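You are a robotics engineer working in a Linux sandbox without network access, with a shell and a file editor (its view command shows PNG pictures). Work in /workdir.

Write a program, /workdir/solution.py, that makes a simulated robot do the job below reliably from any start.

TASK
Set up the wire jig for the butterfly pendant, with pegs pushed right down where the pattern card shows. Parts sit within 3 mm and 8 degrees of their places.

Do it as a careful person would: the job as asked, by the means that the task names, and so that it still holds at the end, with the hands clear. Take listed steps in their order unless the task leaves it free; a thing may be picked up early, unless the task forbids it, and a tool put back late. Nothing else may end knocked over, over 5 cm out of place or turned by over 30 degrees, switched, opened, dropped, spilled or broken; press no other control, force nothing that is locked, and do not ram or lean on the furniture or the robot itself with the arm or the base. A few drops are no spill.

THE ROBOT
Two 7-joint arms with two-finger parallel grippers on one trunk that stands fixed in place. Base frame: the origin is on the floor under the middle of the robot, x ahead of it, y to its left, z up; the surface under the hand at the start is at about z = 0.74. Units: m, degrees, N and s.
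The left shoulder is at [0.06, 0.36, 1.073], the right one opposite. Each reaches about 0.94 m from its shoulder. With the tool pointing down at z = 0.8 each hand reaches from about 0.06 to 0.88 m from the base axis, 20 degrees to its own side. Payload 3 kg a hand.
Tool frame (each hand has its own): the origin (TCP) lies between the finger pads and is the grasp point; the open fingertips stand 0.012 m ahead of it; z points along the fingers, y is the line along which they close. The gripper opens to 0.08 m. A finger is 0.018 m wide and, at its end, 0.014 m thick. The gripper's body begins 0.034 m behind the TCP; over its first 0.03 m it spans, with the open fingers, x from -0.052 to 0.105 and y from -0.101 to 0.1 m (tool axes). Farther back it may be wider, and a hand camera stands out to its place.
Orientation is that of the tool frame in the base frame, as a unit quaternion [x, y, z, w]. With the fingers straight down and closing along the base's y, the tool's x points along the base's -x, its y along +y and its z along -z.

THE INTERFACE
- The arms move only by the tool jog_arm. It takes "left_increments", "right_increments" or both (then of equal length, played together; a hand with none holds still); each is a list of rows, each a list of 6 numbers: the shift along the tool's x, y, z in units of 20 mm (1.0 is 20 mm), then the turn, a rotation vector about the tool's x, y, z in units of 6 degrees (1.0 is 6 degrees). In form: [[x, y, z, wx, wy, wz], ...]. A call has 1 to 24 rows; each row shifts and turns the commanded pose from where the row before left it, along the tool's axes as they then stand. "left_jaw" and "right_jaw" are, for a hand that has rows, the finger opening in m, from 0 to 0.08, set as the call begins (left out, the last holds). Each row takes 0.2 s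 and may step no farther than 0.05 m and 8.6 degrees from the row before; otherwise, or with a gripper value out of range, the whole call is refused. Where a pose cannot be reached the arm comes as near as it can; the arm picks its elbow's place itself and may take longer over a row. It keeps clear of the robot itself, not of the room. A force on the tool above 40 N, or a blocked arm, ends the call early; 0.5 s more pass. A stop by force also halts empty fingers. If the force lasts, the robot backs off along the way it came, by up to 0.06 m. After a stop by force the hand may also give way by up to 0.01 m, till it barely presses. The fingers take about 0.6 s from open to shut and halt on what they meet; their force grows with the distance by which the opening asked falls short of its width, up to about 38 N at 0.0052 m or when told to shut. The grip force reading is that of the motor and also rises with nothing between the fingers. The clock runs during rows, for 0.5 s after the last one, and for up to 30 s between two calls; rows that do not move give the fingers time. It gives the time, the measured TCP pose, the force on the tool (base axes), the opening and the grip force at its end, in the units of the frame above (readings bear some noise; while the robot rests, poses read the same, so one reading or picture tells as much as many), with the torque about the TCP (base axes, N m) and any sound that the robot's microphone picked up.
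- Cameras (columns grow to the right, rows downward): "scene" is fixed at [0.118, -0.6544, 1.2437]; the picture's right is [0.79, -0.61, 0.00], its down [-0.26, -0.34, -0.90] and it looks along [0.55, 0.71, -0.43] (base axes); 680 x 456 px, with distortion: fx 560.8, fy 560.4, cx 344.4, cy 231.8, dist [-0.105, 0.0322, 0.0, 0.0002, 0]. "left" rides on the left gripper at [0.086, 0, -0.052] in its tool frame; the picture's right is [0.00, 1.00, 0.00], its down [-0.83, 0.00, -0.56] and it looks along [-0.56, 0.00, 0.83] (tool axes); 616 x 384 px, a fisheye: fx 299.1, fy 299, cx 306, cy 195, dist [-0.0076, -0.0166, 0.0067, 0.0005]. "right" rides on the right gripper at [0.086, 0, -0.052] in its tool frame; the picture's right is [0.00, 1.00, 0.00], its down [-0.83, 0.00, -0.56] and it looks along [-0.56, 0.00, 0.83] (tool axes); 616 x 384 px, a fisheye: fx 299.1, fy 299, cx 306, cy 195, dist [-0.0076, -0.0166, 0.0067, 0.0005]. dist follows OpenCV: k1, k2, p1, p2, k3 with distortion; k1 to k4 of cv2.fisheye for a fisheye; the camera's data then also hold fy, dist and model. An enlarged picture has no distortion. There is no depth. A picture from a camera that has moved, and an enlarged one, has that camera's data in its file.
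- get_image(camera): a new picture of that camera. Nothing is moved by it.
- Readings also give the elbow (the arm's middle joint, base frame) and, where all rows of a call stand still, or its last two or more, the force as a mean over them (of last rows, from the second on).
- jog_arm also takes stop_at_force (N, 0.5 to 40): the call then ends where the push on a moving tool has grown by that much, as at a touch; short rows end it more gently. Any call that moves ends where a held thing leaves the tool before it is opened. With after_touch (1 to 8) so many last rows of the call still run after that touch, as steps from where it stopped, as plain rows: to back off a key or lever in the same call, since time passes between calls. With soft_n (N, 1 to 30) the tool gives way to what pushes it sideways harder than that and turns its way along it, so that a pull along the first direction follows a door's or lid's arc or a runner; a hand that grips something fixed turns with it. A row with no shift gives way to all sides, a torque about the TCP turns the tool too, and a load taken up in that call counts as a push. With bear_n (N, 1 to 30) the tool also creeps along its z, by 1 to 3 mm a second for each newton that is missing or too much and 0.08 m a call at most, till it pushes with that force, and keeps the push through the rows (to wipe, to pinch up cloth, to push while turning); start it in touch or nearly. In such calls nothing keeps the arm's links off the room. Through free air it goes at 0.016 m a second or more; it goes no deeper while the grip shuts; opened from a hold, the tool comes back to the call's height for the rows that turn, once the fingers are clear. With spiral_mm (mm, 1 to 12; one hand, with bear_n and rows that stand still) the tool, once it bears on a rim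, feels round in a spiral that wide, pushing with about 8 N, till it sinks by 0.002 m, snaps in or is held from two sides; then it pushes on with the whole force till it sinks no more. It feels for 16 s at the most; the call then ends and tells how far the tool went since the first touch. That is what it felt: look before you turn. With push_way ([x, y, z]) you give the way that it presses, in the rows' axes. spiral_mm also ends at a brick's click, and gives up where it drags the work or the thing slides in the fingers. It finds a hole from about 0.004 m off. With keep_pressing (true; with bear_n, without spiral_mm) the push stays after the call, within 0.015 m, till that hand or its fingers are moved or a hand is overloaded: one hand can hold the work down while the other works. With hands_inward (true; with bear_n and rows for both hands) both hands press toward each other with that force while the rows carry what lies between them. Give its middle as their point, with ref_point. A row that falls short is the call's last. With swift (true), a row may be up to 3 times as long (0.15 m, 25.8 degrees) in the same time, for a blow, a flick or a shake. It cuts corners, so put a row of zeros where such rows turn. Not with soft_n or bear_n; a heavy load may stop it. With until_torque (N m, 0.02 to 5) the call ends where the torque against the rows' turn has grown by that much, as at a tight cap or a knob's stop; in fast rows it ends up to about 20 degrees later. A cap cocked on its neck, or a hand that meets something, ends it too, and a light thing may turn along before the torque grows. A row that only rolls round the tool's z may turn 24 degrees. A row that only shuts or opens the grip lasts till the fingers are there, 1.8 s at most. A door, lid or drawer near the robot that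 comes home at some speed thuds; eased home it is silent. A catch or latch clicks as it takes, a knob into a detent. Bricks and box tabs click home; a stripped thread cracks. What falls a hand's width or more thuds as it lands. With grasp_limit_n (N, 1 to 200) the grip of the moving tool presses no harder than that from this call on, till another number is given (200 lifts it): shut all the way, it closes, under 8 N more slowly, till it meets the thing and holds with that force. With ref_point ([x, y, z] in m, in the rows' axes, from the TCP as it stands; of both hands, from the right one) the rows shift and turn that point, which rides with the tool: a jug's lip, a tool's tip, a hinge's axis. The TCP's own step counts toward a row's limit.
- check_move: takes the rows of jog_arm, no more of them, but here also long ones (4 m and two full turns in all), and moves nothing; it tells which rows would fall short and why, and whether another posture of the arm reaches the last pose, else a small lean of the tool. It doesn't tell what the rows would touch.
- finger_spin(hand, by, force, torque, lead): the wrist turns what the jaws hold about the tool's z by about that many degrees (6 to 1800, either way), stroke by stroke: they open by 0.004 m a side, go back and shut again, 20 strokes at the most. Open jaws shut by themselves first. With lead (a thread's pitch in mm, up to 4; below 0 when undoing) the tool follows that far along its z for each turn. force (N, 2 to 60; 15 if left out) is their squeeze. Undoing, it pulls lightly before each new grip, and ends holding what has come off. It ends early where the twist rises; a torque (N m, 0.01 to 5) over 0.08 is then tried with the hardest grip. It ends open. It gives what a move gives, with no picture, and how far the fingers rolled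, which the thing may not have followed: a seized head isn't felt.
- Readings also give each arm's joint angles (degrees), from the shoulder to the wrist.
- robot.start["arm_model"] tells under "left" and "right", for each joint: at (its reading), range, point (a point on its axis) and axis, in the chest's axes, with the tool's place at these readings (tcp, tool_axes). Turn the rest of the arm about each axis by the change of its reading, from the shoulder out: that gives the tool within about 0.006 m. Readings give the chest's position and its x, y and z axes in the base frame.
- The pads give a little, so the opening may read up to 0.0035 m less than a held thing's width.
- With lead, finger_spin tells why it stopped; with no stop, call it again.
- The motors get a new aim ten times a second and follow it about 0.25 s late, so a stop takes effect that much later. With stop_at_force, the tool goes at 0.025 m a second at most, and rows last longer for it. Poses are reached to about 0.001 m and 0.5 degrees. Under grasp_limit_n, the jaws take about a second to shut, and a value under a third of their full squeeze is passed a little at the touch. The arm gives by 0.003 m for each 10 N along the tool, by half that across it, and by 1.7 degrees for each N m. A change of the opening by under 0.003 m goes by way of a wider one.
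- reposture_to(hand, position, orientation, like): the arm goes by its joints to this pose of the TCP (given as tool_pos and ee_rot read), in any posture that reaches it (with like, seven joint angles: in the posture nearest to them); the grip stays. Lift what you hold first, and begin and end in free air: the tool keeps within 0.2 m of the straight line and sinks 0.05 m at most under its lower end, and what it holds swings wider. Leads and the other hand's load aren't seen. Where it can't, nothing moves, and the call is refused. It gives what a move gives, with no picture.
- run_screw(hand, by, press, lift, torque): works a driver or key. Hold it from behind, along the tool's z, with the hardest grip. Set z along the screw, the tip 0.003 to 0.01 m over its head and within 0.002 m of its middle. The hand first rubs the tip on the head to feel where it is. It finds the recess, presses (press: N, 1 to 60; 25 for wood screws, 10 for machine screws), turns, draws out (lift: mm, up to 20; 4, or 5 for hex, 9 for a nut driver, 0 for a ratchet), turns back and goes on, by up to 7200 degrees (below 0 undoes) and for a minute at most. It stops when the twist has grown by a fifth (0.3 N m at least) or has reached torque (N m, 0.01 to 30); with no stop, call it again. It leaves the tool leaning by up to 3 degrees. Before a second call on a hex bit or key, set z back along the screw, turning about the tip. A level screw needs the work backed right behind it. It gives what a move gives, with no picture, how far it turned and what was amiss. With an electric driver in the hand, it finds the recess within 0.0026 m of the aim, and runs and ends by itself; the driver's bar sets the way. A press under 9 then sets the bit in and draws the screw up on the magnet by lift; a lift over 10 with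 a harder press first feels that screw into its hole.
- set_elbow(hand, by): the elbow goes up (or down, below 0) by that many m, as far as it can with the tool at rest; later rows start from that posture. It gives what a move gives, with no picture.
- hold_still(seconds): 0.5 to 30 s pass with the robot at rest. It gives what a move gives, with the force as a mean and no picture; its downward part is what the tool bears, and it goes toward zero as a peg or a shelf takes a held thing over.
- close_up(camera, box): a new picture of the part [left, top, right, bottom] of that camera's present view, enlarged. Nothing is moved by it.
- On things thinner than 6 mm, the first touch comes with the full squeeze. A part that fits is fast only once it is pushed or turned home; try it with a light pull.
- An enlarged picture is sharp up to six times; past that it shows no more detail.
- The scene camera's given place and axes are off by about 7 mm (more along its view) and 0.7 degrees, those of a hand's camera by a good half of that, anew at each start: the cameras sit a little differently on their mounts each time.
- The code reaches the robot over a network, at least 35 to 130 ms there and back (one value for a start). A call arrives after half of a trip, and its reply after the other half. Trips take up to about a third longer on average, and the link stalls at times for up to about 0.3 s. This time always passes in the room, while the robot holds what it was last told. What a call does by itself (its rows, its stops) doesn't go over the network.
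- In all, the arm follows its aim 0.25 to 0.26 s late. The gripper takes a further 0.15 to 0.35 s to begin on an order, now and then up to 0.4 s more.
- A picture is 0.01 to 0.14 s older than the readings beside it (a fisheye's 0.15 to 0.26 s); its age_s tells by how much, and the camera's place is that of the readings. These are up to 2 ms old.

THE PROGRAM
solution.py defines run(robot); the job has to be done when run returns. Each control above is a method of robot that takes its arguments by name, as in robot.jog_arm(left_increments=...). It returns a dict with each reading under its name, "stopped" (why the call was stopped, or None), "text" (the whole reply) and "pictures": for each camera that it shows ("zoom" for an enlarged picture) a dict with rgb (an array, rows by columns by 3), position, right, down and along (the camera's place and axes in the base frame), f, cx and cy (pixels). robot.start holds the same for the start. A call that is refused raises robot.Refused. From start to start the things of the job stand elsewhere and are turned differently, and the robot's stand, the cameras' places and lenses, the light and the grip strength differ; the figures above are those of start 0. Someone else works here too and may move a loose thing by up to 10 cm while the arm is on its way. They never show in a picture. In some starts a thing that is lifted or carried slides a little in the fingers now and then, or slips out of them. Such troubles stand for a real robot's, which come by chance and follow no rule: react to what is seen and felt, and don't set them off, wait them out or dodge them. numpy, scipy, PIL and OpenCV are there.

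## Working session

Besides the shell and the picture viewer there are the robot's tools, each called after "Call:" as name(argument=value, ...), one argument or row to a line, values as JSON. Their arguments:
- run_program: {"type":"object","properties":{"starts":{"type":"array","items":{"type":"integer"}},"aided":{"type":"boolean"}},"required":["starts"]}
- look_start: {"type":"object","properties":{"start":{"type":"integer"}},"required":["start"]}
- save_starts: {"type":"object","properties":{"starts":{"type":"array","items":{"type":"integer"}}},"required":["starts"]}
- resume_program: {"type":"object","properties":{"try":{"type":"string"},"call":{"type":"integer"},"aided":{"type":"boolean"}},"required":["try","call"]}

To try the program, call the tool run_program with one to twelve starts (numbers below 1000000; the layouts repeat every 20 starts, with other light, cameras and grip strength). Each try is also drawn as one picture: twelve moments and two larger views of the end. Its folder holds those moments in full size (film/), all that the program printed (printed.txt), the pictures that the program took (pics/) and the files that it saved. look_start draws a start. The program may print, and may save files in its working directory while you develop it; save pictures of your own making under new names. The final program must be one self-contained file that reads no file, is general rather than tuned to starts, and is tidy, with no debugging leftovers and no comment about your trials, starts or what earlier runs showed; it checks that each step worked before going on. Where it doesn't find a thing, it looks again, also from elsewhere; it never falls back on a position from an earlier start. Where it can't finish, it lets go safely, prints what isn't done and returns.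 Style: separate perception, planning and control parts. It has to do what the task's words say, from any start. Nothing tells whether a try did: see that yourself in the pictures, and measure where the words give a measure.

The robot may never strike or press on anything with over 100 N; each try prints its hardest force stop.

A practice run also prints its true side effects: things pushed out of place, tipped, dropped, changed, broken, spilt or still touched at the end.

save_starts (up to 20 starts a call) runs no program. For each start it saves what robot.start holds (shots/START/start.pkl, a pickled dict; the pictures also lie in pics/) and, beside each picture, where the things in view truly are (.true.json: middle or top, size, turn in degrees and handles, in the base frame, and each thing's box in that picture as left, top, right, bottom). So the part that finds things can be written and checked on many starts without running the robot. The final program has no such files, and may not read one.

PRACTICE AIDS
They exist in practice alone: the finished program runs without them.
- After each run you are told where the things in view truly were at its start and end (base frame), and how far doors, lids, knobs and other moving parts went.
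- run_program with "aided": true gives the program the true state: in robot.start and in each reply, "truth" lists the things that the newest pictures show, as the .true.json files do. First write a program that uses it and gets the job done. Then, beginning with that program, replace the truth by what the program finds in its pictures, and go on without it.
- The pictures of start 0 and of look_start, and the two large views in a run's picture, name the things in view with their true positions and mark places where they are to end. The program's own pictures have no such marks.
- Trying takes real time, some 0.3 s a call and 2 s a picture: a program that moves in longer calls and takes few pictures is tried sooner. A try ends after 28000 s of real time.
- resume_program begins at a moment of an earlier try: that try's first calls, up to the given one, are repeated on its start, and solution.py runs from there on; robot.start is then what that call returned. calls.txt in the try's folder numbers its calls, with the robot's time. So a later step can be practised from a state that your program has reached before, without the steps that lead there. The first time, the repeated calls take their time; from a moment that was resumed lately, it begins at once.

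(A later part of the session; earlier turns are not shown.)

```bash
cd /workdir && cat dev/rec.py dev/lib.py dev/show.py dev/t_cal.py dev/t_scene.py dev/t_plan.py dev/survey.txt
```

```text
# ---- development recorder ----
import pickle as _pk
class Recorder:
    def __init__(s,robot):
        s._r=robot;s.start=robot.start;s.Refused=robot.Refused;s.n=0;s.state={};s.tag='';s.truth=robot.start.get('truth')
    def __getattr__(s,name):
        f=getattr(s._r,name)
        def call(**kw):
            rep=f(**kw)
            s.state.update({k:v for k,v in rep.items() if k.startswith(('left_','right_','time'))})
            if rep.get('pictures'):
                s.truth=rep.get('truth')
                pic=dict(list(rep['pictures'].values())[0]);pic.update(cam=kw['camera'],box=kw.get('box'),tag=s.tag,state=dict(s.state),truth=s.truth)
                _pk.dump(pic,open(f'p{s.n:03d}.pkl','wb'));s.n+=1
            return rep
        return call
import glob,pickle,numpy as np
np.set_printoptions(suppress=True,linewidth=200,precision=4)
def source(upto='99'):
    return ''.join(open(f).read() for f in sorted(glob.glob('/workdir/src/[0-9]*.py')) if f.split('/')[-1][:2]<=upto)
open('/tmp/sol_all.py','w').write(source())
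import sys;sys.path.insert(0,'/tmp')
from sol_all import *
def loadrun(n):
    return [pickle.load(open(f,'rb')) for f in sorted(glob.glob(f'/workdir/runs/{n}*/p[0-9]*.pkl'))]
from lib import *
import sys
def montage(ims,cols,size,out,labels=None):
    o=[]
    for k,im in enumerate(ims):
        im=np.ascontiguousarray(im)
        if im.ndim==2: im=np.dstack([im]*3)
        im=np.clip(im,0,255).astype(np.uint8)
        s=size/im.shape[1];im=cv2.resize(im,None,fx=s,fy=s,interpolation=cv2.INTER_AREA if s<1 else cv2.INTER_CUBIC)
        if labels: cv2.putText(im,str(labels[k]),(3,12),0,0.4,(255,255,0),1)
        o.append(im)
    rows=[]
    for i in range(0,len(o),cols):
        r=o[i:i+cols];h=max(m.shape[0] for m in r);c=np.zeros((h,size*cols,3),np.uint8)
        for j,m in enumerate(r):c[:m.shape[0],j*size:j*size+min(size,m.shape[1])]=m[:,:size]
        rows.append(c)
    cv2.imwrite(out,np.vstack(rows)[...,::-1])
def rn(s): return f'008_start{s}/' if s<10 else f'009_start{s}/'
def load(s): return [pickle.load(open(f,'rb')) for f in sorted(glob.glob(f'/workdir/runs/{rn(s)}p[0-9]*.pkl'))]
if __name__=='__main__':
    P=load(0)
    montage([p['rgb'] for p in P if p['tag'] in('survey','card')],3,616,'v1.png')
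def cal(s): return {h:Pose(*k) for h,k in pickle.load(open('/workdir/dev/cal.pkl','rb'))[s].items()}
def views(s,tags):
    c=cal(s); out=[]
    for p in load(s):
        if (p['tag'] if isinstance(p['tag'],str) else p['tag'][0]) in tags:
            v=mkview(p,c[p['cam']]); v.rec=p; out.append(v)
    return out
def truth(s):
    out=[]
    for p in load(s):
        for t in p['truth']:
            if not any(t['name']==o['name'] and np.linalg.norm(np.subtract(t['centre'],o['centre']))<0.01 for o in out): out.append(t)
    return out
def mkview(p,c=None):
    st,h=p['state'],p['cam']
    return View(p,Pose(np.array(st[h+'_tool_pos']),Rotation.from_quat(st[h+'_ee_rot']).as_matrix()),st[h+'_grip_width'],c)
from show import *
import time
CAL={}
for s in range(20):
    P=load(s);T=truth(s); sight=[]; t=time.time();info=[]
    for p in P:
        if p['tag'] not in('cal','survey'): continue
        tr=[t_ for t_ in T if 'plate' in t_['name']]
        c=np.array(tr[0]['centre'])+[0,0,.008]
        v=mkview(p); h=find_holes(v,c,0.14)
        info.append(len(h[0]) if h else 0)
        if h: sight.append((p['cam'],v,*h))
    plate,cor,err=fit_plate(sight,('left','right'))
    CAL[s]=cor
    print(s,info,np.round((plate.p-c)*1e3,1),round(wrap(heading(plate.R[:,0])-tr[0]['yaw']),1),np.round(err,1),'%.1fs'%(time.time()-t))
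    print('     ',*[np.round(np.r_[k.p*1e3,Rotation.from_matrix(k.R).as_rotvec(degrees=True)],2) for k in cor.values()])
pickle.dump({s:{h:(k.p,k.R) for h,k in c.items()} for s,c in CAL.items()},open('cal.pkl','wb'))
from show import *
import time
def tplate(T):
    pl=[t for t in T if 'plate' in t['name']][0];return Slab(Pose(np.array(pl['centre'])+[0,0,.008],rot('z',pl['yaw'])),PLATE_SIZE)
def match(peg,T):
    c=peg.at(-0.003);L=[t for t in T if t['name']==peg.colour+' jig peg']
    t=min(L,key=lambda t:np.linalg.norm(c-t['centre']));return t,(c-t['centre'])*1e3
if __name__=='__main__':
  ims=[];W={}
  for s in map(int,sys.argv[1:]) if len(sys.argv)>1 else range(20):
    T=truth(s);V=views(s,['survey']);C=views(s,['card']);card=find_card(C[0]);t0=time.time()
    blocks=find_blocks(V);t1=time.time()
    be=[]
    for b in blocks:
        t=min([t for t in T if 'block' in t['name']],key=lambda t:np.linalg.norm(b.frame.p-t['centre']))
        be.append(np.round([*(b.frame.p-t['centre'])[:2]*1e3,(heading(b.frame.R[:,0])-t['yaw']+45)%90-45],1))
    slabs=blocks+[tplate(T)]
    H=clutter_heights(V+C,card,slabs);t2=time.time();ims.append(H[::-1,::-1]*1200)
    sc=Scene();sc.plate=slabs[-1];sc.blocks=blocks;sc.card=card;sc.heights=H;sc.pattern=read_pattern(views(0,['card'])[0],find_card(views(0,['card'])[0]))
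    for v in V: sc.observe(v)
    t3=time.time()
    used=[];out=[];conf=[]
    for tr in sc.tracks:
        p=tr.peg;t,e=match(p,T)
        ye=(heading(p.axis)-t['yaw'])%180-90 if p.lying else 0
        if np.abs(e).max()>15: out.append(f'FALSE {p.colour} {p.middle[:2].round(2)} {tr.confidence:.2f}');continue
        used.append(t);conf.append(tr.confidence)
        if np.abs(e).max()>3 or abs(ye)>15: out.append(f'{p.colour} {p.middle[:2].round(2)} {tr.stance[0]} {np.round(e)} {ye:.0f}')
    for t in T:
        if 'jig peg' in t['name'] and t not in used: out.append(f"MISSED {t['name'][:5]} {t['centre']}")
    print(s,'blk %.1f'%np.abs(be).max(),len(sc.tracks),'t %.1f'%(t3-t2),'conf %.2f'%min(conf),'; '.join(out))
    W[s]=sc
  montage(ims,5,380,'v1.png')
  if len(sys.argv)==1: pickle.dump(W,open('worlds.pkl','wb'))
from show import *
import time
W=pickle.load(open('worlds.pkl','rb'))
for s in map(int,sys.argv[1:]) if len(sys.argv)>1 else range(20):
    sc=W[s];st=pickle.load(open(f'../shots/{s}/start.pkl','rb'));R={h:Reach(h,st) for h in SIDE};t0=time.time();out=[]
    for tr in sorted([t for t in sc.tracks if t.colour!='green' and t.confidence>0.7],key=lambda t:(t.peg.lying,t.stance[1])):
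        if not sc.open_cells(tr.colour): continue
        P=Planner(sc,R,tr);p=P.plan()
        if p is None: out.append(f'NONE {tr.colour} {tr.peg.middle[:2].round(2)} {tr.stance[0]}');continue
        d=P.obstacles.distances(p.grasp.pose,p.grasp.opening)*1e3
        if p.placer is None or d[0]<3 or d[1:].min()<5 or p.lean>15: out.append(f"{tr.colour} {tr.peg.middle[:2].round(2)} {tr.stance[0][:5]} {'L%d'%p.lean if p.placer else 'SHIFT%d'%(p.grasp.width*1e3)} {d.astype(int)}")
        sc.tracks.remove(tr);sc.seated[p.cell or sc.open_cells(tr.colour)[0]]=tr.colour
    print(s,'%.0fs'%(time.time()-t0),len(sc.seated),'; '.join(out))
== 0 [0.5543, 0.2391, 1.0669] [0.6137, -0.2667, 1.0315] [-0.0001, 0.0001, 1.0729] [ 0.118  -0.6544  1.2437] [((456, 680, 3), 560.8, 'radial'), ((384, 616, 3), 299.1, 'fisheye'), ((384, 616, 3), 299.1, 'fisheye')]
    black jig peg [0.643, -0.332, 0.746]  120.0 90 [0.74, 0.753] 
    black jig peg [0.716, 0.179, 0.746]  176.0 90 [0.739, 0.754] 
    black jig peg [0.726, -0.051, 0.746]  60.0 90 [0.74, 0.753] 
    black jig peg [0.736, 0.406, 0.746]  43.0 90 [0.74, 0.753] 
    blue jig peg [0.619, 0.388, 0.749]  179.0 90 [0.738, 0.76] 
    blue jig peg [0.663, -0.183, 0.761]  87.0 0 [0.746, 0.776] 
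    dark peg block [0.663, -0.183, 0.749] [0.144, 0.144, 0.018] -93.0 0 [0.74, 0.758] 
    gold jig peg [0.677, 0.326, 0.761]  89.0 0 [0.746, 0.776] 
    gold jig peg [0.733, -0.294, 0.755]  151.0 0 [0.74, 0.77] 
    green jig peg [0.617, -0.133, 0.761]  87.0 0 [0.746, 0.776] 
    green jig peg [0.627, 0.231, 0.761]  89.0 0 [0.746, 0.776] 
    green jig peg [0.675, 0.23, 0.761]  89.0 0 [0.746, 0.776] 
    red jig peg [0.661, -0.231, 0.761]  87.0 0 [0.746, 0.776] 
    red jig peg [0.665, -0.135, 0.761]  87.0 0 [0.746, 0.776] 
    red jig peg [0.676, 0.278, 0.761]  89.0 0 [0.746, 0.776] 
    wire jig plate [0.583, 0.028, 0.748] [0.2, 0.164, 0.016] -79.0 0 [0.74, 0.756] 
== 1 [0.4805, 0.0677, 1.0071] [0.5228, -0.4148, 1.01] [0.0001, 0.0, 1.073] [ 0.3422 -0.347   1.7114] [((456, 680, 3), 398.5, 'radial'), ((384, 616, 3), 299.1, 'fisheye'), ((384, 616, 3), 299.1, 'fisheye')]
    black jig peg [0.637, -0.431, 0.746]  -17.0 90 [0.74, 0.753] 
    black jig peg [0.719, -0.182, 0.746]  94.0 90 [0.738, 0.755] 
    black jig peg [0.736, 0.253, 0.761]  89.0 0 [0.746, 0.776] 
    black jig peg [0.747, 0.016, 0.746]  -155.0 90 [0.74, 0.753] 
    blue jig peg [0.64, 0.254, 0.761]  89.0 0 [0.746, 0.776] 
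    blue jig peg [0.656, -0.292, 0.761]  92.0 0 [0.746, 0.776] 
    dark peg block [0.656, -0.292, 0.749] [0.144, 0.144, 0.018] -88.0 0 [0.74, 0.758] 
    gold jig peg [0.688, 0.253, 0.761]  89.0 0 [0.746, 0.776] 
    gold jig peg [0.705, -0.338, 0.761]  92.0 0 [0.746, 0.776] 
    green jig peg [0.606, -0.245, 0.761]  92.0 0 [0.746, 0.776] 
    green jig peg [0.639, 0.158, 0.761]  89.0 0 [0.746, 0.776] 
    green jig peg [0.687, 0.157, 0.761]  89.0 0 [0.746, 0.776] 
    red jig peg [0.622, -0.181, 0.755]  -176.0 0 [0.74, 0.77] 
    red jig peg [0.657, -0.34, 0.761]  92.0 0 [0.746, 0.776] 
    red jig peg [0.687, 0.205, 0.761]  89.0 0 [0.746, 0.776] 
    wire jig plate [0.587, -0.024, 0.748] [0.2, 0.164, 0.016] 57.0 0 [0.74, 0.756] 
== 2 [0.4899, 0.1786, 1.0563] [0.5325, -0.3021, 1.0569] [-0.0, 0.0002, 1.073] [0.0726 0.6038 1.4112] [((456, 680, 3), 560.8, 'radial'), ((384, 616, 3), 299.1, 'fisheye'), ((384, 616, 3), 299.1, 'fisheye')]
    black jig peg [0.688, -0.312, 0.746]  -121.0 90 [0.74, 0.753] 
    black jig peg [0.698, 0.22, 0.761]  82.0 0 [0.746, 0.776] 
    black jig peg [0.718, -0.142, 0.761]  90.0 0 [0.746, 0.776] 
    black jig peg [0.72, 0.385, 0.746]  -121.0 90 [0.74, 0.753] 
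    blue jig peg [0.67, -0.19, 0.761]  90.0 0 [0.746, 0.776] 
    blue jig peg [0.731, 0.454, 0.755]  -141.0 0 [0.74, 0.77] 
    dark peg block [0.67, -0.19, 0.749] [0.144, 0.144, 0.018] -90.0 0 [0.74, 0.758] 
    gold jig peg [0.663, 0.321, 0.761]  82.0 0 [0.746, 0.776] 
    gold jig peg [0.75, -0.299, 0.755]  56.0 0 [0.74, 0.77] 
    green jig peg [0.603, 0.233, 0.761]  82.0 0 [0.746, 0.776] 
    green jig peg [0.622, -0.142, 0.761]  90.0 0 [0.746, 0.776] 
    green jig peg [0.65, 0.226, 0.761]  82.0 0 [0.746, 0.776] 
    red jig peg [0.657, 0.274, 0.761]  82.0 0 [0.746, 0.776] 
    red jig peg [0.67, -0.238, 0.761]  90.0 0 [0.746, 0.776] 
    red jig peg [0.67, -0.142, 0.761]  90.0 0 [0.746, 0.776] 
    wire jig plate [0.641, 0.046, 0.748] [0.2, 0.164, 0.016] 57.0 0 [0.74, 0.756] 
== 3 [0.5565, 0.1333, 0.9998] [0.5298, -0.2408, 1.0128] [0.0002, -0.0002, 1.0729] [ 0.2704 -0.7686  1.1508] [((456, 680, 3), 560.8, 'radial'), ((384, 616, 3), 299.1, 'fisheye'), ((384, 616, 3), 299.1, 'fisheye')]
    black jig peg [0.516, -0.186, 0.746]  -91.0 90 [0.74, 0.753] 
    black jig peg [0.675, 0.149, 0.746]  160.0 90 [0.74, 0.753] 
    black jig peg [0.691, -0.072, 0.746]  -84.0 90 [0.74, 0.753] 
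    black jig peg [0.711, 0.381, 0.746]  178.0 90 [0.74, 0.753] 
    blue jig peg [0.523, 0.22, 0.755]  -83.0 0 [0.74, 0.77] 
    blue jig peg [0.67, -0.24, 0.761]  90.0 0 [0.746, 0.776] 
    gold jig peg [0.771, -0.282, 0.752]  -90.0 90 [0.736, 0.769] 
    gold jig peg [0.812, 0.251, 0.755]  45.0 0 [0.74, 0.77] 
    green jig peg [0.622, -0.192, 0.761]  90.0 0 [0.746, 0.776] 
    green jig peg [0.622, 0.192, 0.761]  90.0 0 [0.746, 0.776] 
    green jig peg [0.67, 0.192, 0.761]  90.0 0 [0.746, 0.776] 
    pale peg block [0.67, 0.24, 0.749] [0.144, 0.144, 0.018] -90.0 0 [0.74, 0.758] 
    red jig peg [0.67, -0.288, 0.761]  90.0 0 [0.746, 0.776] 
    red jig peg [0.67, -0.192, 0.761]  90.0 0 [0.746, 0.776] 
    red jig peg [0.67, 0.24, 0.761]  90.0 0 [0.746, 0.776] 
    wire jig plate [0.526, -0.042, 0.748] [0.2, 0.164, 0.016] -5.0 0 [0.74, 0.756] 
== 4 [0.6452, 0.2242, 0.9938] [0.6311, -0.2902, 1.089] [0.0, -0.0001, 1.073] [ 0.2482 -0.6295  1.3625] [((456, 680, 3), 531.1, 'radial'), ((384, 616, 3), 299.1, 'fisheye'), ((384, 616, 3), 299.1, 'fisheye')]
    black jig peg [0.739, -0.391, 0.746]  57.0 90 [0.74, 0.753] 
    black jig peg [0.787, -0.143, 0.746]  98.0 90 [0.74, 0.753] 
    black jig peg [0.829, 0.287, 0.761]  88.0 0 [0.746, 0.776] 
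    black jig peg [0.835, 0.134, 0.746]  -148.0 90 [0.74, 0.753] 
    blue jig peg [0.65, 0.231, 0.755]  -120.0 0 [0.74, 0.77] 
    blue jig peg [0.77, -0.24, 0.761]  90.0 0 [0.746, 0.776] 
    gold jig peg [0.765, 0.379, 0.755]  160.0 0 [0.74, 0.77] 
    gold jig peg [0.879, -0.259, 0.755]  -131.0 0 [0.74, 0.77] 
    green jig peg [0.722, -0.192, 0.761]  90.0 0 [0.746, 0.776] 
    green jig peg [0.731, 0.194, 0.761]  88.0 0 [0.746, 0.776] 
    green jig peg [0.779, 0.193, 0.761]  88.0 0 [0.746, 0.776] 
    pale peg block [0.78, 0.241, 0.749] [0.144, 0.144, 0.018] -92.0 0 [0.74, 0.758] 
    red jig peg [0.77, -0.288, 0.761]  90.0 0 [0.746, 0.776] 
    red jig peg [0.77, -0.192, 0.761]  90.0 0 [0.746, 0.776] 
    red jig peg [0.78, 0.241, 0.761]  88.0 0 [0.746, 0.776] 
    wire jig plate [0.77, 0.0, 0.748] [0.2, 0.164, 0.016] -90.0 0 [0.74, 0.756] 
== 5 [0.6025, 0.2977, 1.0358] [0.4975, -0.1956, 1.0629] [0.0001, -0.0, 1.0731] [ 0.3273 -0.765   1.1345] [((456, 680, 3), 560.8, 'radial'), ((384, 616, 3), 299.1, 'fisheye'), ((384, 616, 3), 299.1, 'fisheye')]
    black jig peg [0.723, -0.286, 0.746]  -110.0 90 [0.74, 0.753] 
    black jig peg [0.726, 0.286, 0.761]  88.0 0 [0.746, 0.776] 
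    black jig peg [0.767, -0.119, 0.746]  -177.0 90 [0.739, 0.754] 
    black jig peg [0.816, 0.339, 0.746]  28.0 90 [0.74, 0.753] 
    blue jig peg [0.432, 0.295, 0.755]  9.0 0 [0.74, 0.77] 
    blue jig peg [0.67, -0.14, 0.761]  90.0 0 [0.746, 0.776] 
    gold jig peg [0.752, 0.478, 0.755]  -59.0 0 [0.74, 0.77] 
    gold jig peg [0.782, -0.289, 0.755]  -105.0 0 [0.74, 0.77] 
    green jig peg [0.622, -0.092, 0.761]  90.0 0 [0.746, 0.776] 
    green jig peg [0.63, 0.289, 0.761]  88.0 0 [0.746, 0.776] 
    green jig peg [0.678, 0.287, 0.761]  88.0 0 [0.746, 0.776] 
    pale peg block [0.68, 0.335, 0.749] [0.144, 0.144, 0.018] -92.0 0 [0.74, 0.758] 
    red jig peg [0.67, -0.188, 0.761]  90.0 0 [0.746, 0.776] 
    red jig peg [0.67, -0.092, 0.761]  90.0 0 [0.746, 0.776] 
    red jig peg [0.68, 0.335, 0.761]  88.0 0 [0.746, 0.776] 
    wire jig plate [0.583, 0.084, 0.748] [0.2, 0.164, 0.016] 123.0 0 [0.74, 0.756] 
== 6 [0.5518, 0.2786, 0.9843] [0.5955, -0.3246, 0.9969] [-0.0, 0.0, 1.073] [ 0.3741 -0.1719  1.7623] [((456, 680, 3), 401.6, 'radial'), ((384, 616, 3), 299.1, 'fisheye'), ((384, 616, 3), 299.1, 'fisheye')]
    black jig peg [0.55, -0.274, 0.746]  108.0 90 [0.74, 0.753] 
    black jig peg [0.652, -0.091, 0.746]  -10.0 90 [0.74, 0.753] 
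    black jig peg [0.716, 0.339, 0.761]  88.0 0 [0.746, 0.776] 
    black jig peg [0.75, 0.241, 0.746]  175.0 90 [0.74, 0.753] 
    blue jig peg [0.535, 0.404, 0.755]  -29.0 0 [0.74, 0.77] 
    blue jig peg [0.679, -0.201, 0.761]  99.0 0 [0.746, 0.776] 
    gold jig peg [0.725, 0.437, 0.755]  154.0 0 [0.74, 0.77] 
< truncated lines 238-272 >
... [0.746, 0.776] 
    green jig peg [0.622, 0.292, 0.761]  90.0 0 [0.746, 0.776] 
    green jig peg [0.627, -0.077, 0.761]  92.0 0 [0.746, 0.776] 
    green jig peg [0.67, 0.292, 0.761]  90.0 0 [0.746, 0.776] 
    pale peg block [0.67, 0.34, 0.749] [0.144, 0.144, 0.018] -90.0 0 [0.74, 0.758] 
    red jig peg [0.67, 0.34, 0.761]  90.0 0 [0.746, 0.776] 
    red jig peg [0.675, -0.075, 0.761]  92.0 0 [0.746, 0.776] 
    red jig peg [0.772, -0.28, 0.755]  153.0 0 [0.74, 0.77] 
    wire jig plate [0.6, 0.131, 0.748] [0.2, 0.164, 0.016] 87.0 0 [0.74, 0.756] 
== 9 [0.5239, 0.1673, 1.0452] [0.5216, -0.291, 1.0482] [0.0001, -0.0001, 1.0729] [0.1313 0.7265 1.3644] [((456, 680, 3), 546.3, 'radial'), ((384, 616, 3), 299.1, 'fisheye'), ((384, 616, 3), 299.1, 'fisheye')]
    black jig peg [0.553, -0.258, 0.746]  -90.0 90 [0.737, 0.755] 
    black jig peg [0.677, -0.046, 0.746]  -130.0 90 [0.74, 0.753] 
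    black jig peg [0.751, 0.247, 0.746]  -4.0 90 [0.74, 0.753] 
    black jig peg [0.779, 0.327, 0.746]  20.0 90 [0.74, 0.753] 
    blue jig peg [0.605, 0.391, 0.749]  175.0 90 [0.738, 0.76] 
    blue jig peg [0.649, -0.188, 0.761]  91.0 0 [0.746, 0.776] 
    dark peg block [0.65, -0.188, 0.749] [0.144, 0.144, 0.018] -89.0 0 [0.74, 0.758] 
    gold jig peg [0.644, 0.43, 0.755]  171.0 0 [0.74, 0.77] 
    gold jig peg [0.713, -0.288, 0.752]  0.0 90 [0.735, 0.768] 
    green jig peg [0.601, -0.141, 0.761]  91.0 0 [0.746, 0.776] 
    green jig peg [0.601, 0.24, 0.761]  84.0 0 [0.746, 0.776] 
    green jig peg [0.648, 0.236, 0.761]  84.0 0 [0.746, 0.776] 
    red jig peg [0.65, -0.236, 0.761]  91.0 0 [0.746, 0.776] 
    red jig peg [0.658, 0.331, 0.761]  -13.0 0 [0.746, 0.776] 
    red jig peg [0.738, -0.077, 0.755]  -113.0 0 [0.74, 0.77] 
    wire jig plate [0.527, 0.05, 0.748] [0.2, 0.164, 0.016] 167.0 0 [0.74, 0.756] 
== 10 [0.5888, 0.1195, 1.0478] [0.5646, -0.3107, 0.9902] [0.0, 0.0002, 1.0727] [ 0.2725 -0.8684  1.1822] [((456, 680, 3), 560.8, 'radial'), ((384, 616, 3), 299.1, 'fisheye'), ((384, 616, 3), 299.1, 'fisheye')]
    black jig peg [0.72, -0.437, 0.746]  -77.0 90 [0.74, 0.753] 
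    black jig peg [0.742, -0.218, 0.746]  -85.0 90 [0.739, 0.754] 
    black jig peg [0.757, 0.183, 0.746]  100.0 90 [0.737, 0.755] 
    black jig peg [0.797, 0.227, 0.746]  56.0 90 [0.74, 0.753] 
    blue jig peg [0.604, 0.326, 0.755]  -152.0 0 [0.74, 0.77] 
    blue jig peg [0.643, -0.278, 0.761]  95.0 0 [0.746, 0.776] 
    dark peg block [0.643, -0.278, 0.749] [0.144, 0.144, 0.018] -85.0 0 [0.74, 0.758] 
    gold jig peg [0.672, 0.306, 0.755]  59.0 0 [0.74, 0.77] 
    gold jig peg [0.778, -0.289, 0.755]  61.0 0 [0.74, 0.77] 
    green jig peg [0.592, -0.234, 0.761]  95.0 0 [0.746, 0.776] 
    green jig peg [0.622, 0.142, 0.761]  90.0 0 [0.746, 0.776] 
    green jig peg [0.67, 0.142, 0.761]  90.0 0 [0.746, 0.776] 
    red jig peg [0.639, -0.23, 0.761]  95.0 0 [0.746, 0.776] 
    red jig peg [0.647, -0.326, 0.761]  95.0 0 [0.746, 0.776] 
    red jig peg [0.67, 0.19, 0.761]  90.0 0 [0.746, 0.776] 
    wire jig plate [0.567, -0.027, 0.748] [0.2, 0.164, 0.016] -24.0 0 [0.74, 0.756] 
== 11 [0.4796, 0.2244, 1.0503] [0.6445, -0.2509, 1.0478] [0.0, -0.0002, 1.073] [0.327  0.3529 1.7894] [((456, 680, 3), 523.2, 'radial'), ((384, 616, 3), 299.1, 'fisheye'), ((384, 616, 3), 299.1, 'fisheye')]
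    black jig peg [0.507, -0.179, 0.746]  -150.0 90 [0.74, 0.753] 
    black jig peg [0.753, 0.106, 0.746]  -76.0 90 [0.74, 0.753] 
    black jig peg [0.773, -0.148, 0.746]  85.0 90 [0.737, 0.755] 
    black jig peg [0.786, 0.369, 0.746]  58.0 90 [0.74, 0.753] 
    blue jig peg [0.651, 0.474, 0.755]  -113.0 0 [0.74, 0.77] 
    blue jig peg [0.67, -0.19, 0.761]  90.0 0 [0.746, 0.776] 
    dark peg block [0.67, -0.19, 0.749] [0.144, 0.144, 0.018] -90.0 0 [0.74, 0.758] 
    gold jig peg [0.556, 0.307, 0.755]  -174.0 0 [0.74, 0.77] 
    gold jig peg [0.746, -0.287, 0.755]  129.0 0 [0.74, 0.77] 
    green jig peg [0.613, 0.243, 0.761]  91.0 0 [0.746, 0.776] 
    green jig peg [0.622, -0.142, 0.761]  90.0 0 [0.746, 0.776] 
    green jig peg [0.661, 0.244, 0.761]  91.0 0 [0.746, 0.776] 
    red jig peg [0.635, -0.068, 0.755]  -168.0 0 [0.74, 0.77] 
    red jig peg [0.66, 0.292, 0.761]  91.0 0 [0.746, 0.776] 
    red jig peg [0.67, -0.238, 0.761]  90.0 0 [0.746, 0.776] 
    wire jig plate [0.555, 0.08, 0.748] [0.2, 0.164, 0.016] -172.0 0 [0.74, 0.756] 
== 12 [0.5274, 0.2422, 1.0455] [0.5031, -0.1993, 1.0621] [-0.0001, -0.0001, 1.073] [0.3924 0.2397 1.7652] [((456, 680, 3), 526.8, 'radial'), ((384, 616, 3), 299.1, 'fisheye'), ((384, 616, 3), 299.1, 'fisheye')]
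    black jig peg [0.622, -0.238, 0.761]  90.0 0 [0.746, 0.776] 
    black jig peg [0.718, -0.142, 0.761]  90.0 0 [0.746, 0.776] 
    black jig peg [0.759, 0.116, 0.746]  0.0 90 [0.74, 0.753] 
    black jig peg [0.775, 0.385, 0.746]  -106.0 90 [0.74, 0.753] 
    blue jig peg [0.658, 0.42, 0.755]  -121.0 0 [0.74, 0.77] 
    blue jig peg [0.67, -0.19, 0.761]  90.0 0 [0.746, 0.776] 
    gold jig peg [0.737, 0.452, 0.755]  -89.0 0 [0.74, 0.77] 
    gold jig peg [0.794, -0.187, 0.755]  90.0 0 [0.74, 0.77] 
    green jig peg [0.622, -0.142, 0.761]  90.0 0 [0.746, 0.776] 
    green jig peg [0.622, 0.242, 0.761]  90.0 0 [0.746, 0.776] 
    green jig peg [0.67, 0.242, 0.761]  90.0 0 [0.746, 0.776] 
    pale peg block [0.67, 0.29, 0.749] [0.144, 0.144, 0.018] -90.0 0 [0.74, 0.758] 
    red jig peg [0.67, -0.238, 0.761]  90.0 0 [0.746, 0.776] 
    red jig peg [0.67, 0.29, 0.761]  90.0 0 [0.746, 0.776] 
    red jig peg [0.728, -0.007, 0.755]  99.0 0 [0.74, 0.77] 
    wire jig plate [0.558, 0.056, 0.748] [0.2, 0.164, 0.016] -157.0 0 [0.74, 0.756] 
== 13 [0.5126, 0.3044, 1.0345] [0.6461, -0.2119, 0.9915] [0.0001, -0.0001, 1.0731] [ 0.2344 -0.7395  1.1043] [((456, 680, 3), 560.8, 'radial'), ((384, 616, 3), 299.1, 'fisheye'), ((384, 616, 3), 299.1, 'fisheye')]
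    black jig peg [0.545, -0.059, 0.746]  33.0 90 [0.74, 0.753] 
    black jig peg [0.71, 0.187, 0.746]  124.0 90 [0.74, 0.753] 
    black jig peg [0.718, -0.092, 0.761]  90.0 0 [0.746, 0.776] 
    black jig peg [0.796, 0.371, 0.746]  -64.0 90 [0.74, 0.753] 
    blue jig peg [0.533, 0.341, 0.755]  -6.0 0 [0.74, 0.77] 
    blue jig peg [0.67, -0.14, 0.761]  90.0 0 [0.746, 0.776] 
    dark peg block [0.67, -0.14, 0.749] [0.144, 0.144, 0.018] -90.0 0 [0.74, 0.758] 
    gold jig peg [0.67, 0.388, 0.761]  90.0 0 [0.746, 0.776] 
    gold jig peg [0.757, -0.262, 0.755]  -63.0 0 [0.74, 0.77] 
    green jig peg [0.622, -0.092, 0.761]  90.0 0 [0.746, 0.776] 
    green jig peg [0.622, 0.292, 0.761]  90.0 0 [0.746, 0.776] 
    green jig peg [0.67, 0.292, 0.761]  90.0 0 [0.746, 0.776] 
    red jig peg [0.529, -0.213, 0.755]  -152.0 0 [0.74, 0.77] 
    red jig peg [0.67, -0.092, 0.761]  90.0 0 [0.746, 0.776] 
    red jig peg [0.67, 0.34, 0.761]  90.0 0 [0.746, 0.776] 
    wire jig plate [0.531, 0.149, 0.748] [0.2, 0.164, 0.016] 89.0 0 [0.74, 0.756] 
== 14 [0.6248, 0.1378, 1.0279] [0.48, -0.2059, 1.0705] [0.0002, 0.0001, 1.0729] [ 0.3894 -0.6738  1.5014] [((456, 680, 3), 506.4, 'radial'), ((384, 616, 3), 299.1, 'fisheye'), ((384, 616, 3), 299.1, 'fisheye')]
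    black jig peg [0.571, -0.227, 0.746]  132.0 90 [0.74, 0.753] 
    black jig peg [0.728, 0.255, 0.761]  77.0 0 [0.746, 0.776] 
    black jig peg [0.734, -0.142, 0.746]  82.0 90 [0.74, 0.753] 
    black jig peg [0.766, 0.173, 0.746]  -11.0 90 [0.739, 0.754] 
    blue jig peg [0.635, 0.276, 0.761]  77.0 0 [0.746, 0.776] 
    blue jig peg [0.684, -0.253, 0.761]  91.0 0 [0.746, 0.776] 
    gold jig peg [0.585, 0.338, 0.755]  58.0 0 [0.74, 0.77] 
    gold jig peg [0.681, -0.403, 0.755]  127.0 0 [0.74, 0.77] 
    green jig peg [0.613, 0.182, 0.761]  77.0 0 [0.746, 0.776] 
    green jig peg [0.635, -0.206, 0.761]  91.0 0 [0.746, 0.776] 
    green jig peg [0.66, 0.171, 0.761]  77.0 0 [0.746, 0.776] 
    pale peg block [0.671, 0.218, 0.749] [0.144, 0.144, 0.018] -103.0 0 [0.74, 0.758] 
    red jig peg [0.671, 0.218, 0.761]  77.0 0 [0.746, 0.776] 
    red jig peg [0.683, -0.205, 0.761]  91.0 0 [0.746, 0.776] 
    red jig peg [0.685, -0.301, 0.761]  91.0 0 [0.746, 0.776] 
    wire jig plate [0.596, 0.007, 0.748] [0.2, 0.164, 0.016] -8.0 0 [0.74, 0.756] 
== 15 [0.559, 0.2959, 1.0095] [0.5829, -0.2765, 1.0232] [-0.0001, -0.0001, 1.0729] [0.4    0.3107 1.7225] [((456, 680, 3), 472.9, 'radial'), ((384, 616, 3), 299.1, 'fisheye'), ((384, 616, 3), 299.1, 'fisheye')]
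    black jig peg [0.65, -0.214, 0.761]  95.0 0 [0.746, 0.776] 
    black jig peg [0.762, 0.384, 0.761]  88.0 0 [0.746, 0.776] 
    black jig peg [0.77, 0.163, 0.746]  -22.0 90 [0.74, 0.753] 
    black jig peg [0.793, -0.107, 0.746]  97.0 90 [0.739, 0.754] 
    blue jig peg [0.694, -0.162, 0.761]  95.0 0 [0.746, 0.776] 
    blue jig peg [0.709, 0.444, 0.755]  86.0 0 [0.74, 0.77] 
    gold jig peg [0.746, -0.206, 0.761]  95.0 0 [0.746, 0.776] 
    gold jig peg [0.824, 0.355, 0.755]  -71.0 0 [0.74, 0.77] 
    green jig peg [0.642, -0.118, 0.761]  95.0 0 [0.746, 0.776] 
    green jig peg [0.663, 0.291, 0.761]  88.0 0 [0.746, 0.776] 
    green jig peg [0.711, 0.29, 0.761]  88.0 0 [0.746, 0.776] 
    pale peg block [0.713, 0.338, 0.749] [0.144, 0.144, 0.018] -92.0 0 [0.74, 0.758] 
    red jig peg [0.703, -0.263, 0.748]  -174.0 90 [0.737, 0.758] 
    red jig peg [0.713, 0.338, 0.761]  88.0 0 [0.746, 0.776] 
    red jig peg [0.804, -0.041, 0.755]  -44.0 0 [0.74, 0.77] 
    wire jig plate [0.608, 0.106, 0.748] [0.2, 0.164, 0.016] 163.0 0 [0.74, 0.756] 
== 16 [0.5725, 0.2022, 1.0631] [0.5295, -0.2409, 1.0871] [-0.0001, -0.0001, 1.073] [0.141  0.6302 1.4869] [((456, 680, 3), 560.8, 'radial'), ((384, 616, 3), 299.1, 'fisheye'), ((384, 616, 3), 299.1, 'fisheye')]
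    black jig peg [0.681, -0.222, 0.746]  -69.0 90 [0.739, 0.754] 
    black jig peg [0.782, -0.032, 0.746]  12.0 90 [0.74, 0.753] 
    black jig peg [0.785, 0.249, 0.746]  112.0 90 [0.739, 0.754] 
    black jig peg [0.789, 0.364, 0.746]  -179.0 90 [0.739, 0.754] 
    blue jig peg [0.593, 0.276, 0.755]  -40.0 0 [0.74, 0.77] 
    blue jig peg [0.72, -0.14, 0.761]  90.0 0 [0.746, 0.776] 
    gold jig peg [0.702, 0.475, 0.755]  16.0 0 [0.74, 0.77] 
    gold jig peg [0.823, -0.179, 0.752]  91.0 90 [0.738, 0.766] 
    green jig peg [0.659, 0.278, 0.761]  89.0 0 [0.746, 0.776] 
    green jig peg [0.672, -0.092, 0.761]  90.0 0 [0.746, 0.776] 
    green jig peg [0.707, 0.277, 0.761]  89.0 0 [0.746, 0.776] 
    pale peg block [0.708, 0.325, 0.749] [0.144, 0.144, 0.018] -91.0 0 [0.74, 0.758] 
    red jig peg [0.708, 0.325, 0.761]  89.0 0 [0.746, 0.776] 
    red jig peg [0.72, -0.092, 0.761]  90.0 0 [0.746, 0.776] 
    red jig peg [0.766, -0.269, 0.755]  -93.0 0 [0.74, 0.77] 
    wire jig plate [0.599, 0.095, 0.748] [0.2, 0.164, 0.016] 36.0 0 [0.74, 0.756] 
== 17 [0.4986, 0.1226, 1.0499] [0.5, -0.3827, 1.0505] [-0.0001, -0.0001, 1.073] [ 0.4308 -0.0251  1.8085] [((456, 680, 3), 560.8, 'radial'), ((384, 616, 3), 299.1, 'fisheye'), ((384, 616, 3), 299.1, 'fisheye')]
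    black jig peg [0.588, -0.424, 0.746]  15.0 90 [0.738, 0.755] 
    black jig peg [0.752, -0.209, 0.746]  93.0 90 [0.74, 0.753] 
    black jig peg [0.752, 0.121, 0.761]  90.0 0 [0.746, 0.776] 
    black jig peg [0.828, 0.215, 0.746]  87.0 90 [0.74, 0.753] 
    blue jig peg [0.694, -0.318, 0.761]  102.0 0 [0.746, 0.776] 
    blue jig peg [0.723, 0.303, 0.755]  154.0 0 [0.74, 0.77] 
    dark peg block [0.694, -0.318, 0.749] [0.144, 0.144, 0.018] -78.0 0 [0.74, 0.758] 
    gold jig peg [0.776, 0.368, 0.755]  -132.0 0 [0.74, 0.77] 
    gold jig peg [0.816, -0.299, 0.755]  83.0 0 [0.74, 0.77] 
    green jig peg [0.637, -0.281, 0.761]  102.0 0 [0.746, 0.776] 
    green jig peg [0.656, 0.121, 0.761]  90.0 0 [0.746, 0.776] 
    green jig peg [0.704, 0.121, 0.761]  90.0 0 [0.746, 0.776] 
    red jig peg [0.678, -0.187, 0.755]  151.0 0 [0.74, 0.77] 
    red jig peg [0.704, -0.365, 0.761]  102.0 0 [0.746, 0.776] 
    red jig peg [0.704, 0.169, 0.761]  90.0 0 [0.746, 0.776] 
    wire jig plate [0.676, -0.035, 0.748] [0.2, 0.164, 0.016] 86.0 0 [0.74, 0.756] 
== 18 [0.5823, 0.3499, 1.026] [0.595, -0.2699, 1.0065] [0.0, 0.0, 1.073] [0.4414 0.1181 1.805 ] [((456, 680, 3), 497.0, 'radial'), ((384, 616, 3), 299.1, 'fisheye'), ((384, 616, 3), 299.1, 'fisheye')]
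    black jig peg [0.668, -0.138, 0.746]  -38.0 90 [0.737, 0.755] 
    black jig peg [0.804, -0.008, 0.746]  5.0 90 [0.74, 0.753] 
    black jig peg [0.806, 0.149, 0.746]  95.0 90 [0.74, 0.753] 
    black jig peg [0.833, 0.386, 0.761]  91.0 0 [0.746, 0.776] 
    blue jig peg [0.619, 0.331, 0.755]  -91.0 0 [0.74, 0.77] 
    blue jig peg [0.779, -0.142, 0.761]  92.0 0 [0.746, 0.776] 
    dark peg block [0.779, -0.142, 0.749] [0.144, 0.144, 0.018] -88.0 0 [0.74, 0.758] 
    gold jig peg [0.788, 0.437, 0.755]  46.0 0 [0.74, 0.77] 
    gold jig peg [0.837, -0.292, 0.755]  -159.0 0 [0.74, 0.77] 
    green jig peg [0.729, -0.096, 0.761]  92.0 0 [0.746, 0.776] 
    green jig peg [0.74, 0.287, 0.761]  91.0 0 [0.746, 0.776] 
    green jig peg [0.788, 0.289, 0.761]  91.0 0 [0.746, 0.776] 
    red jig peg [0.779, 0.054, 0.755]  106.0 0 [0.74, 0.77] 
    red jig peg [0.786, 0.337, 0.761]  91.0 0 [0.746, 0.776] 
    red jig peg [0.858, -0.25, 0.755]  -10.0 0 [0.74, 0.77] 
    wire jig plate [0.627, 0.123, 0.748] [0.2, 0.164, 0.016] -4.0 0 [0.74, 0.756] 
== 19 [0.4589, 0.2352, 1.0829] [0.5903, -0.2729, 1.0242] [-0.0002, -0.0001, 1.0731] [0.2194 0.7537 1.3875] [((456, 680, 3), 544.2, 'radial'), ((384, 616, 3), 299.1, 'fisheye'), ((384, 616, 3), 299.1, 'fisheye')]
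    black jig peg [0.601, -0.231, 0.746]  170.0 90 [0.74, 0.753] 
    black jig peg [0.742, 0.232, 0.746]  -105.0 90 [0.74, 0.753] 
    black jig peg [0.768, 0.388, 0.761]  90.0 0 [0.746, 0.776] 
    black jig peg [0.798, -0.041, 0.746]  -49.0 90 [0.74, 0.753] 
    blue jig peg [0.72, -0.14, 0.761]  90.0 0 [0.746, 0.776] 
    blue jig peg [0.763, 0.445, 0.755]  50.0 0 [0.74, 0.77] 
    dark peg block [0.72, -0.14, 0.749] [0.144, 0.144, 0.018] -90.0 0 [0.74, 0.758] 
    gold jig peg [0.744, 0.49, 0.755]  23.0 0 [0.74, 0.77] 
    gold jig peg [0.824, -0.176, 0.752]  90.0 90 [0.735, 0.768] 
    green jig peg [0.672, -0.092, 0.761]  90.0 0 [0.746, 0.776] 
    green jig peg [0.672, 0.292, 0.761]  90.0 0 [0.746, 0.776] 
    green jig peg [0.72, 0.292, 0.761]  90.0 0 [0.746, 0.776] 
    red jig peg [0.695, -0.268, 0.755]  -38.0 0 [0.74, 0.77] 
    red jig peg [0.72, -0.092, 0.761]  90.0 0 [0.746, 0.776] 
    red jig peg [0.72, 0.34, 0.761]  90.0 0 [0.746, 0.776] 
    wire jig plate [0.698, 0.095, 0.748] [0.2, 0.164, 0.016] 95.0 0 [0.74, 0.756] 
```

View /workdir/start0/pics/000_scene.png

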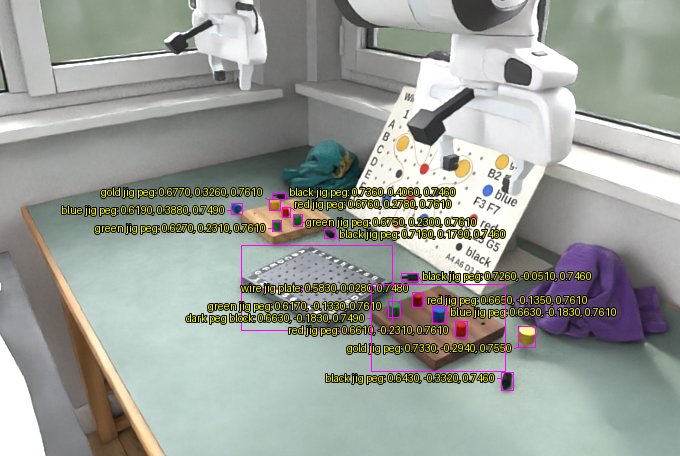

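```bash
cd /workdir && ls runs/007_start11 runs/007_start11/pics | head -40; cat runs/007_start11/printed.txt | cut -c1-200 | head -50; cat dev/survey.py | head -60; cat dev/t_tight.py
```

```text
runs/007_start11:
calls.txt
film
film.png
p000.pkl
p001.pkl
p002.pkl
p003.pkl
p004.pkl
p005.pkl
p006.pkl
p007.pkl
p008.pkl
p009.pkl
p010.pkl
pics
printed.txt
solution.py

runs/007_start11/pics:
000_left.json
000_left.png
000_right.json
000_right.png
000_scene.json
000_scene.png
004_zoom.json
004_zoom.png
007_zoom.json
007_zoom.png
009_zoom.json
009_zoom.png
011_zoom.json
011_zoom.png
017_zoom.json
017_zoom.png
018_zoom.json
018_zoom.png
022_zoom.json
022_zoom.png
go left [0.45 0.3  1.  ] err [-1.5 -1.1  0.2] [-0.1  0.   0. ] F [0.3, 0.2, -0.3] w 0.08 t 1.2 
go right [ 0.5137 -0.1907  0.8135] err [-0.6 -1.1  1.7] [-0.1  0.1 -0.2] F [0.2, -1.0, 0.0] w 0.0158 t 3.4 
go right [ 0.5137 -0.1907  0.7685] err [-1.4  0.1 -0.3] [-0.1  0.   0. ] F [0.1, -0.8, -0.2] w 0.0158 t 4.8 
go right [ 0.5137 -0.1907  0.7535] err [-0.1 -0.6 -0.8] [-0.1  0.   0. ] F [-0.6, -0.8, 0.4] w 0.0158 t 6.3 
jaw right 0 0.0038 22.3 F [0.7, 0.0, 0.8] [0.5135, -0.1912, 0.7528] None t 7.6

go right [ 0.5137 -0.1907  0.8135] err [-0.6  0.8  0.3] [-0.   0.1  0. ] F [-0.1, 0.6, -0.8] w 0.0038 t 9.3 
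go right [ 0.45 -0.2   0.95] err [ 0.3 -0.9 -1.2] [-0.1  0.   0. ] F [0.8, 0.3, 0.5] w 0.0038 t 11.0 
go right [ 0.45   -0.0119  0.9759] err [ 1.1  0.4 -0.2] [ 0.1 -0.1 -0.1] F [-0.3, -0.7, -0.1] w 0.0038 t 13.4 
go left [0.45   0.0592 1.0554] err [0.8 0.7 1.1] [-0.3 -0.2  0.2] F [0.0, 0.7, 0.2] w 0.03 t 16.6 
go left [0.45   0.0227 1.0078] err [-1.1  0.4 -1.7] [0.1 0.1 0.2] F [0.1, -0.6, -0.4] w 0.03 t 18.0 
go left [0.45   0.0105 0.992 ] err [ 0.  -0.4 -1.3] [0.1 0.1 0.2] F [-0.2, -0.2, 0.4] w 0.03 t 20.1 
jaw left 0 0.0115 21.8 F [1.7, 0.1, -0.7] [0.4504, 0.0103, 0.9908] None t 21.2

jaw right 0.02 0.02 0.0 F [0.0, -0.2, -0.3] [0.4507, -0.0116, 0.9757] None t 22.7

go right [ 0.45   -0.0516  1.0064] err [ 0.2 -0.3 -0.9] [ 0.  -0.1 -0.1] F [0.2, 0.3, -0.6] w 0.02 t 23.7 
go right [ 0.45 -0.3   1.  ] err [ 0.7  1.3 -0.3] [ 0.  -0.1  0.2] F [-0.4, 0.2, -0.3] w 0.02 t 26.9 
go left [0.5794 0.029  0.8839] err [ 0.1  0.4 -0.9] [ 0.3 -0.2  0.2] F [1.7, 0.4, -0.2] w 0.0115 t 29.5 
go left [0.5794 0.029  0.8039] err [-0.3 -0.5 -2.2] [ 0.2 -0.1  0.1] F [-0.2, -1.1, 0.8] w 0.0115 t 30.6 
go left [0.5794 0.029  0.7879] err [-0.   1.1  0.2] [ 0.2 -0.1  0.2] F [-0.1, 0.4, 0.1] w 0.0115 t 32.0 
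go left [0.5794 0.029  0.7859] err [-0.1  1.2  0.2] [ 0.2 -0.1  0.2] F [0.2, 0.9, -0.4] w 0.0115 t 33.5 
go left [0.5794 0.029  0.7839] err [-0.1  1.3  0. ] [ 0.2 -0.1  0.2] F [-0.6, 0.4, -0.7] w 0.0115 t 34.9 
go left [0.5794 0.029  0.7819] err [-0.3  1.2  1.1] [ 0.2 -0.1  0.2] F [-0.4, 0.0, 0.6] w 0.0115 t 36.3 
go left [0.5794 0.029  0.7799] err [-0.2  1.   0.7] [ 0.1 -0.1  0.1] F [-0.8, -0.7, 1.2] w 0.0115 t 37.7 
go left [0.5794 0.029  0.7779] err [-0.7  0.4  0.7] [ 0.3 -0.2  0.2] F [-0.6, 2.0, 1.0] w 0.0115 t 39.1 
go left [0.5794 0.029  0.7759] err [-0.8  0.3  0.5] [ 0.2 -0.1  0.2] F [-1.2, 1.0, -0.4] w 0.0115 t 40.5 
go left [0.5794 0.029  0.7739] err [-0.5  0.7  1.4] [ 0.2 -0.1  0.2] F [-0.2, 0.3, 0.0] w 0.0115 t 41.9 
go left [0.5794 0.029  0.7719] err [-0.4  0.5  2. ] [ 0.2 -0.1  0.2] F [-0.2, 0.0, 0.1] w 0.0115 t 43.3 
go left [0.5794 0.029  0.7699] err [-0.4  0.5  1.3] [ 0.2 -0.1  0.2] F [0.4, -0.3, -0.5] w 0.0115 t 44.7 
go left [0.5794 0.029  0.7679] err [-0.7  0.4  2.3] [ 0.2 -0.1  0.2] F [1.7, 1.9, 3.1] w 0.0115 t 46.1 
still {'bear_n': 10, 'spiral_mm': 4} [0.5788, 0.0297, 0.7702] F [-0.1, -0.3, -0.5] w 0.0115 stopped in row 3 (left hand): the force on the tool passed its limit at 40 N (the readings are from after th
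rel [ -0.63552657   0.66986499 -13.66370331]
jaw left 0.022 0.022 0.1 F [0.1, -0.3, 0.7] [0.5799, 0.0304, 0.7701] None t 51.4
['stops so far: 1, the hardest at 40 N']
go left [0.5794 0.029  0.8239] err [-0.2  0.7  0.6] [0. 0. 0.] F [0.5, 0.1, 0.6] w 0.022 t 53.2 ['stops so far: 1, the hardest at 40 N']
go left [0.42 0.2  0.8 ] err [-1.5 -1.4  0.5] [-0.2 -0.3  0. ] F [-0.4, -0.3, -0.6] w 0.0 t 55.1 ['stops so far: 1, the hardest at 40 N']
go left [0.42 0.2  0.76] err [1.  0.3 0.4] [ 0.  -0.1 -0.1] F [-0.9, 0.7, 0.0] w 0.0 t 56.7 ['stops so far: 1, the hardest at 40 N']
go left [0.42  0.2   0.756] err [1.3 0.3 0.1] [ 0.  -0.1 -0.1] F [0.4, 0.1, -1.1] w 0.0 t 58.1 ['stops so far: 1, the hardest at 40 N']
go left [0.42  0.2   0.755] err [ 0.2 -0.3  0.1] [ 0.  -0.1 -0.1] F [0.0, -0.3, 0.2] w 0.0 t 59.5 ['stops so far: 1, the hardest at 40 N']
go left [0.42  0.2   0.754] err [1.1 0.3 0.1] [ 0.  -0.1 -0.1] F [-0.2, -0.4, -0.4] w 0.0 t 60.8 ['stops so far: 1, the hardest at 40 N']
go left [0.42  0.2   0.753] err [1.1 0.3 0. ] [ 0.  -0.1 -0.1] F [0.4, -0.1, 0.1] w 0.0 t 62.2 ['stops so far: 1, the hardest at 40 N']
go left [0.42  0.2   0.752] err [1.  0.4 0.3] [ 0.  -0.1 -0.1] F [-0.3, -0.8, 0.6] w 0.0 t 63.7 ['stops so far: 1, the hardest at 40 N']
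go left [0.42  0.2   0.751] err [0.9 0.4 1.3] [ 0.  -0.2 -0.1] F [1.8, 1.0, 6.1] w 0.0 t 65.1 ['stops so far: 1, the hardest at 40 N']
go left [0.42 0.2  0.75] err [0.9 0.4 2.3] [ 0.  -0.1 -0.1] F [0.6, 1.3, 9.2] w 0.0 t 66.5 ['stops so far: 1, the hardest at 40 N']
go left [0.42 0.2  0.85] err [ 1.3  0.  -0.6] [-0.1 -0.1 -0.2] F [-0.1, -0.2, -0.6] w 0.0 t 67.7 ['stops so far: 1, the hardest at 40 N']
import pickle,json,numpy as np,cv2
for s in range(20):
    d=pickle.load(open(f'shots/{s}/start.pkl','rb'))
    th={}
    for c in ['scene','left','right']:
        j=json.load(open(f'shots/{s}/pics/000_{c}.true.json'))
        for t in j['things']:
            th[(t['name'],tuple(t.get('centre',t.get('top',[]))))]=t
        if set(j)-{'time_s','things'}: print(j.keys())
    print('==',s,d['left_tool_pos'],d['right_tool_pos'],d['chest position'],d['pictures']['scene']['position'],[(p['rgb'].shape,p['f'],p.get('model')) for p in d['pictures'].values()])
    for k,t in sorted(th.items()):
        print('   ',t['name'],t.get('centre'),t['size'] if 'peg' not in t['name'] or 'block' in t['name'] else '',t['yaw'],t['tilt'],t['foot_top_z'],{a:b for a,b in t.items() if a not in('name','centre','size','yaw','tilt','foot_top_z','box')} or '')
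from show import *
W=pickle.load(open('worlds.pkl','rb'));ims=[]
for s,x,y in eval(sys.argv[1]):
    sc=W[s];st=pickle.load(open(f'../shots/{s}/start.pkl','rb'));R={h:Reach(h,st) for h in SIDE}
    tr=min(sc.tracks,key=lambda t:np.linalg.norm(t.peg.middle[:2]-[x,y]));O=Obstacles(sc,tr);h='left' if y>0 else 'right';L=[]
    print(s,tr.peg.at(-.003),heading(tr.peg.axis),min(truth(s),key=lambda t:np.linalg.norm(np.subtract(t['centre'][:2],[x,y])))['centre'])
    for c,g in list(shifting_grasps(tr.peg))+list(pin_grasps(tr.peg)):
        if c<np.inf and R[h].strain(g.pose)<np.inf:
            d=O.distances(g.pose,g.opening);L.append((d[[0,2,3]].min(),c,d,g))
    for m,c,d,g in sorted(L,key=lambda l:-l[0])[:3]: print('  c%.1f'%c,(d*1e3).round(1),'yaw %.0f'%R[h].split(g.pose)[1],'lean %.0f'%np.degrees(-np.arcsin(g.pose.R[2,0])),'w %.0f'%(g.width*1e3),g.pose.to_local(tr.peg.middle)*1e3)
    v=min(views(s,['peg']),key=lambda v:np.linalg.norm(np.subtract(v.rec['tag'][1]['centre'][:2],[x,y])));im=v.rgb.copy()
    for q in [card_corners(sc.card)[[0,1,3,2]]]+[b.corners()[[0,1,3,2]] for b in sc.blocks]: cv2.polylines(im,[v.project(q).round().astype(np.int32)],True,(255,0,255),1)
    for q in tr.peg.parts(): cv2.polylines(im,[cv2.convexHull(v.project(q).round().astype(np.int32))],True,(0,255,0),1)
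    ims.append(im)
montage(ims,3,500,'v1.png')
```

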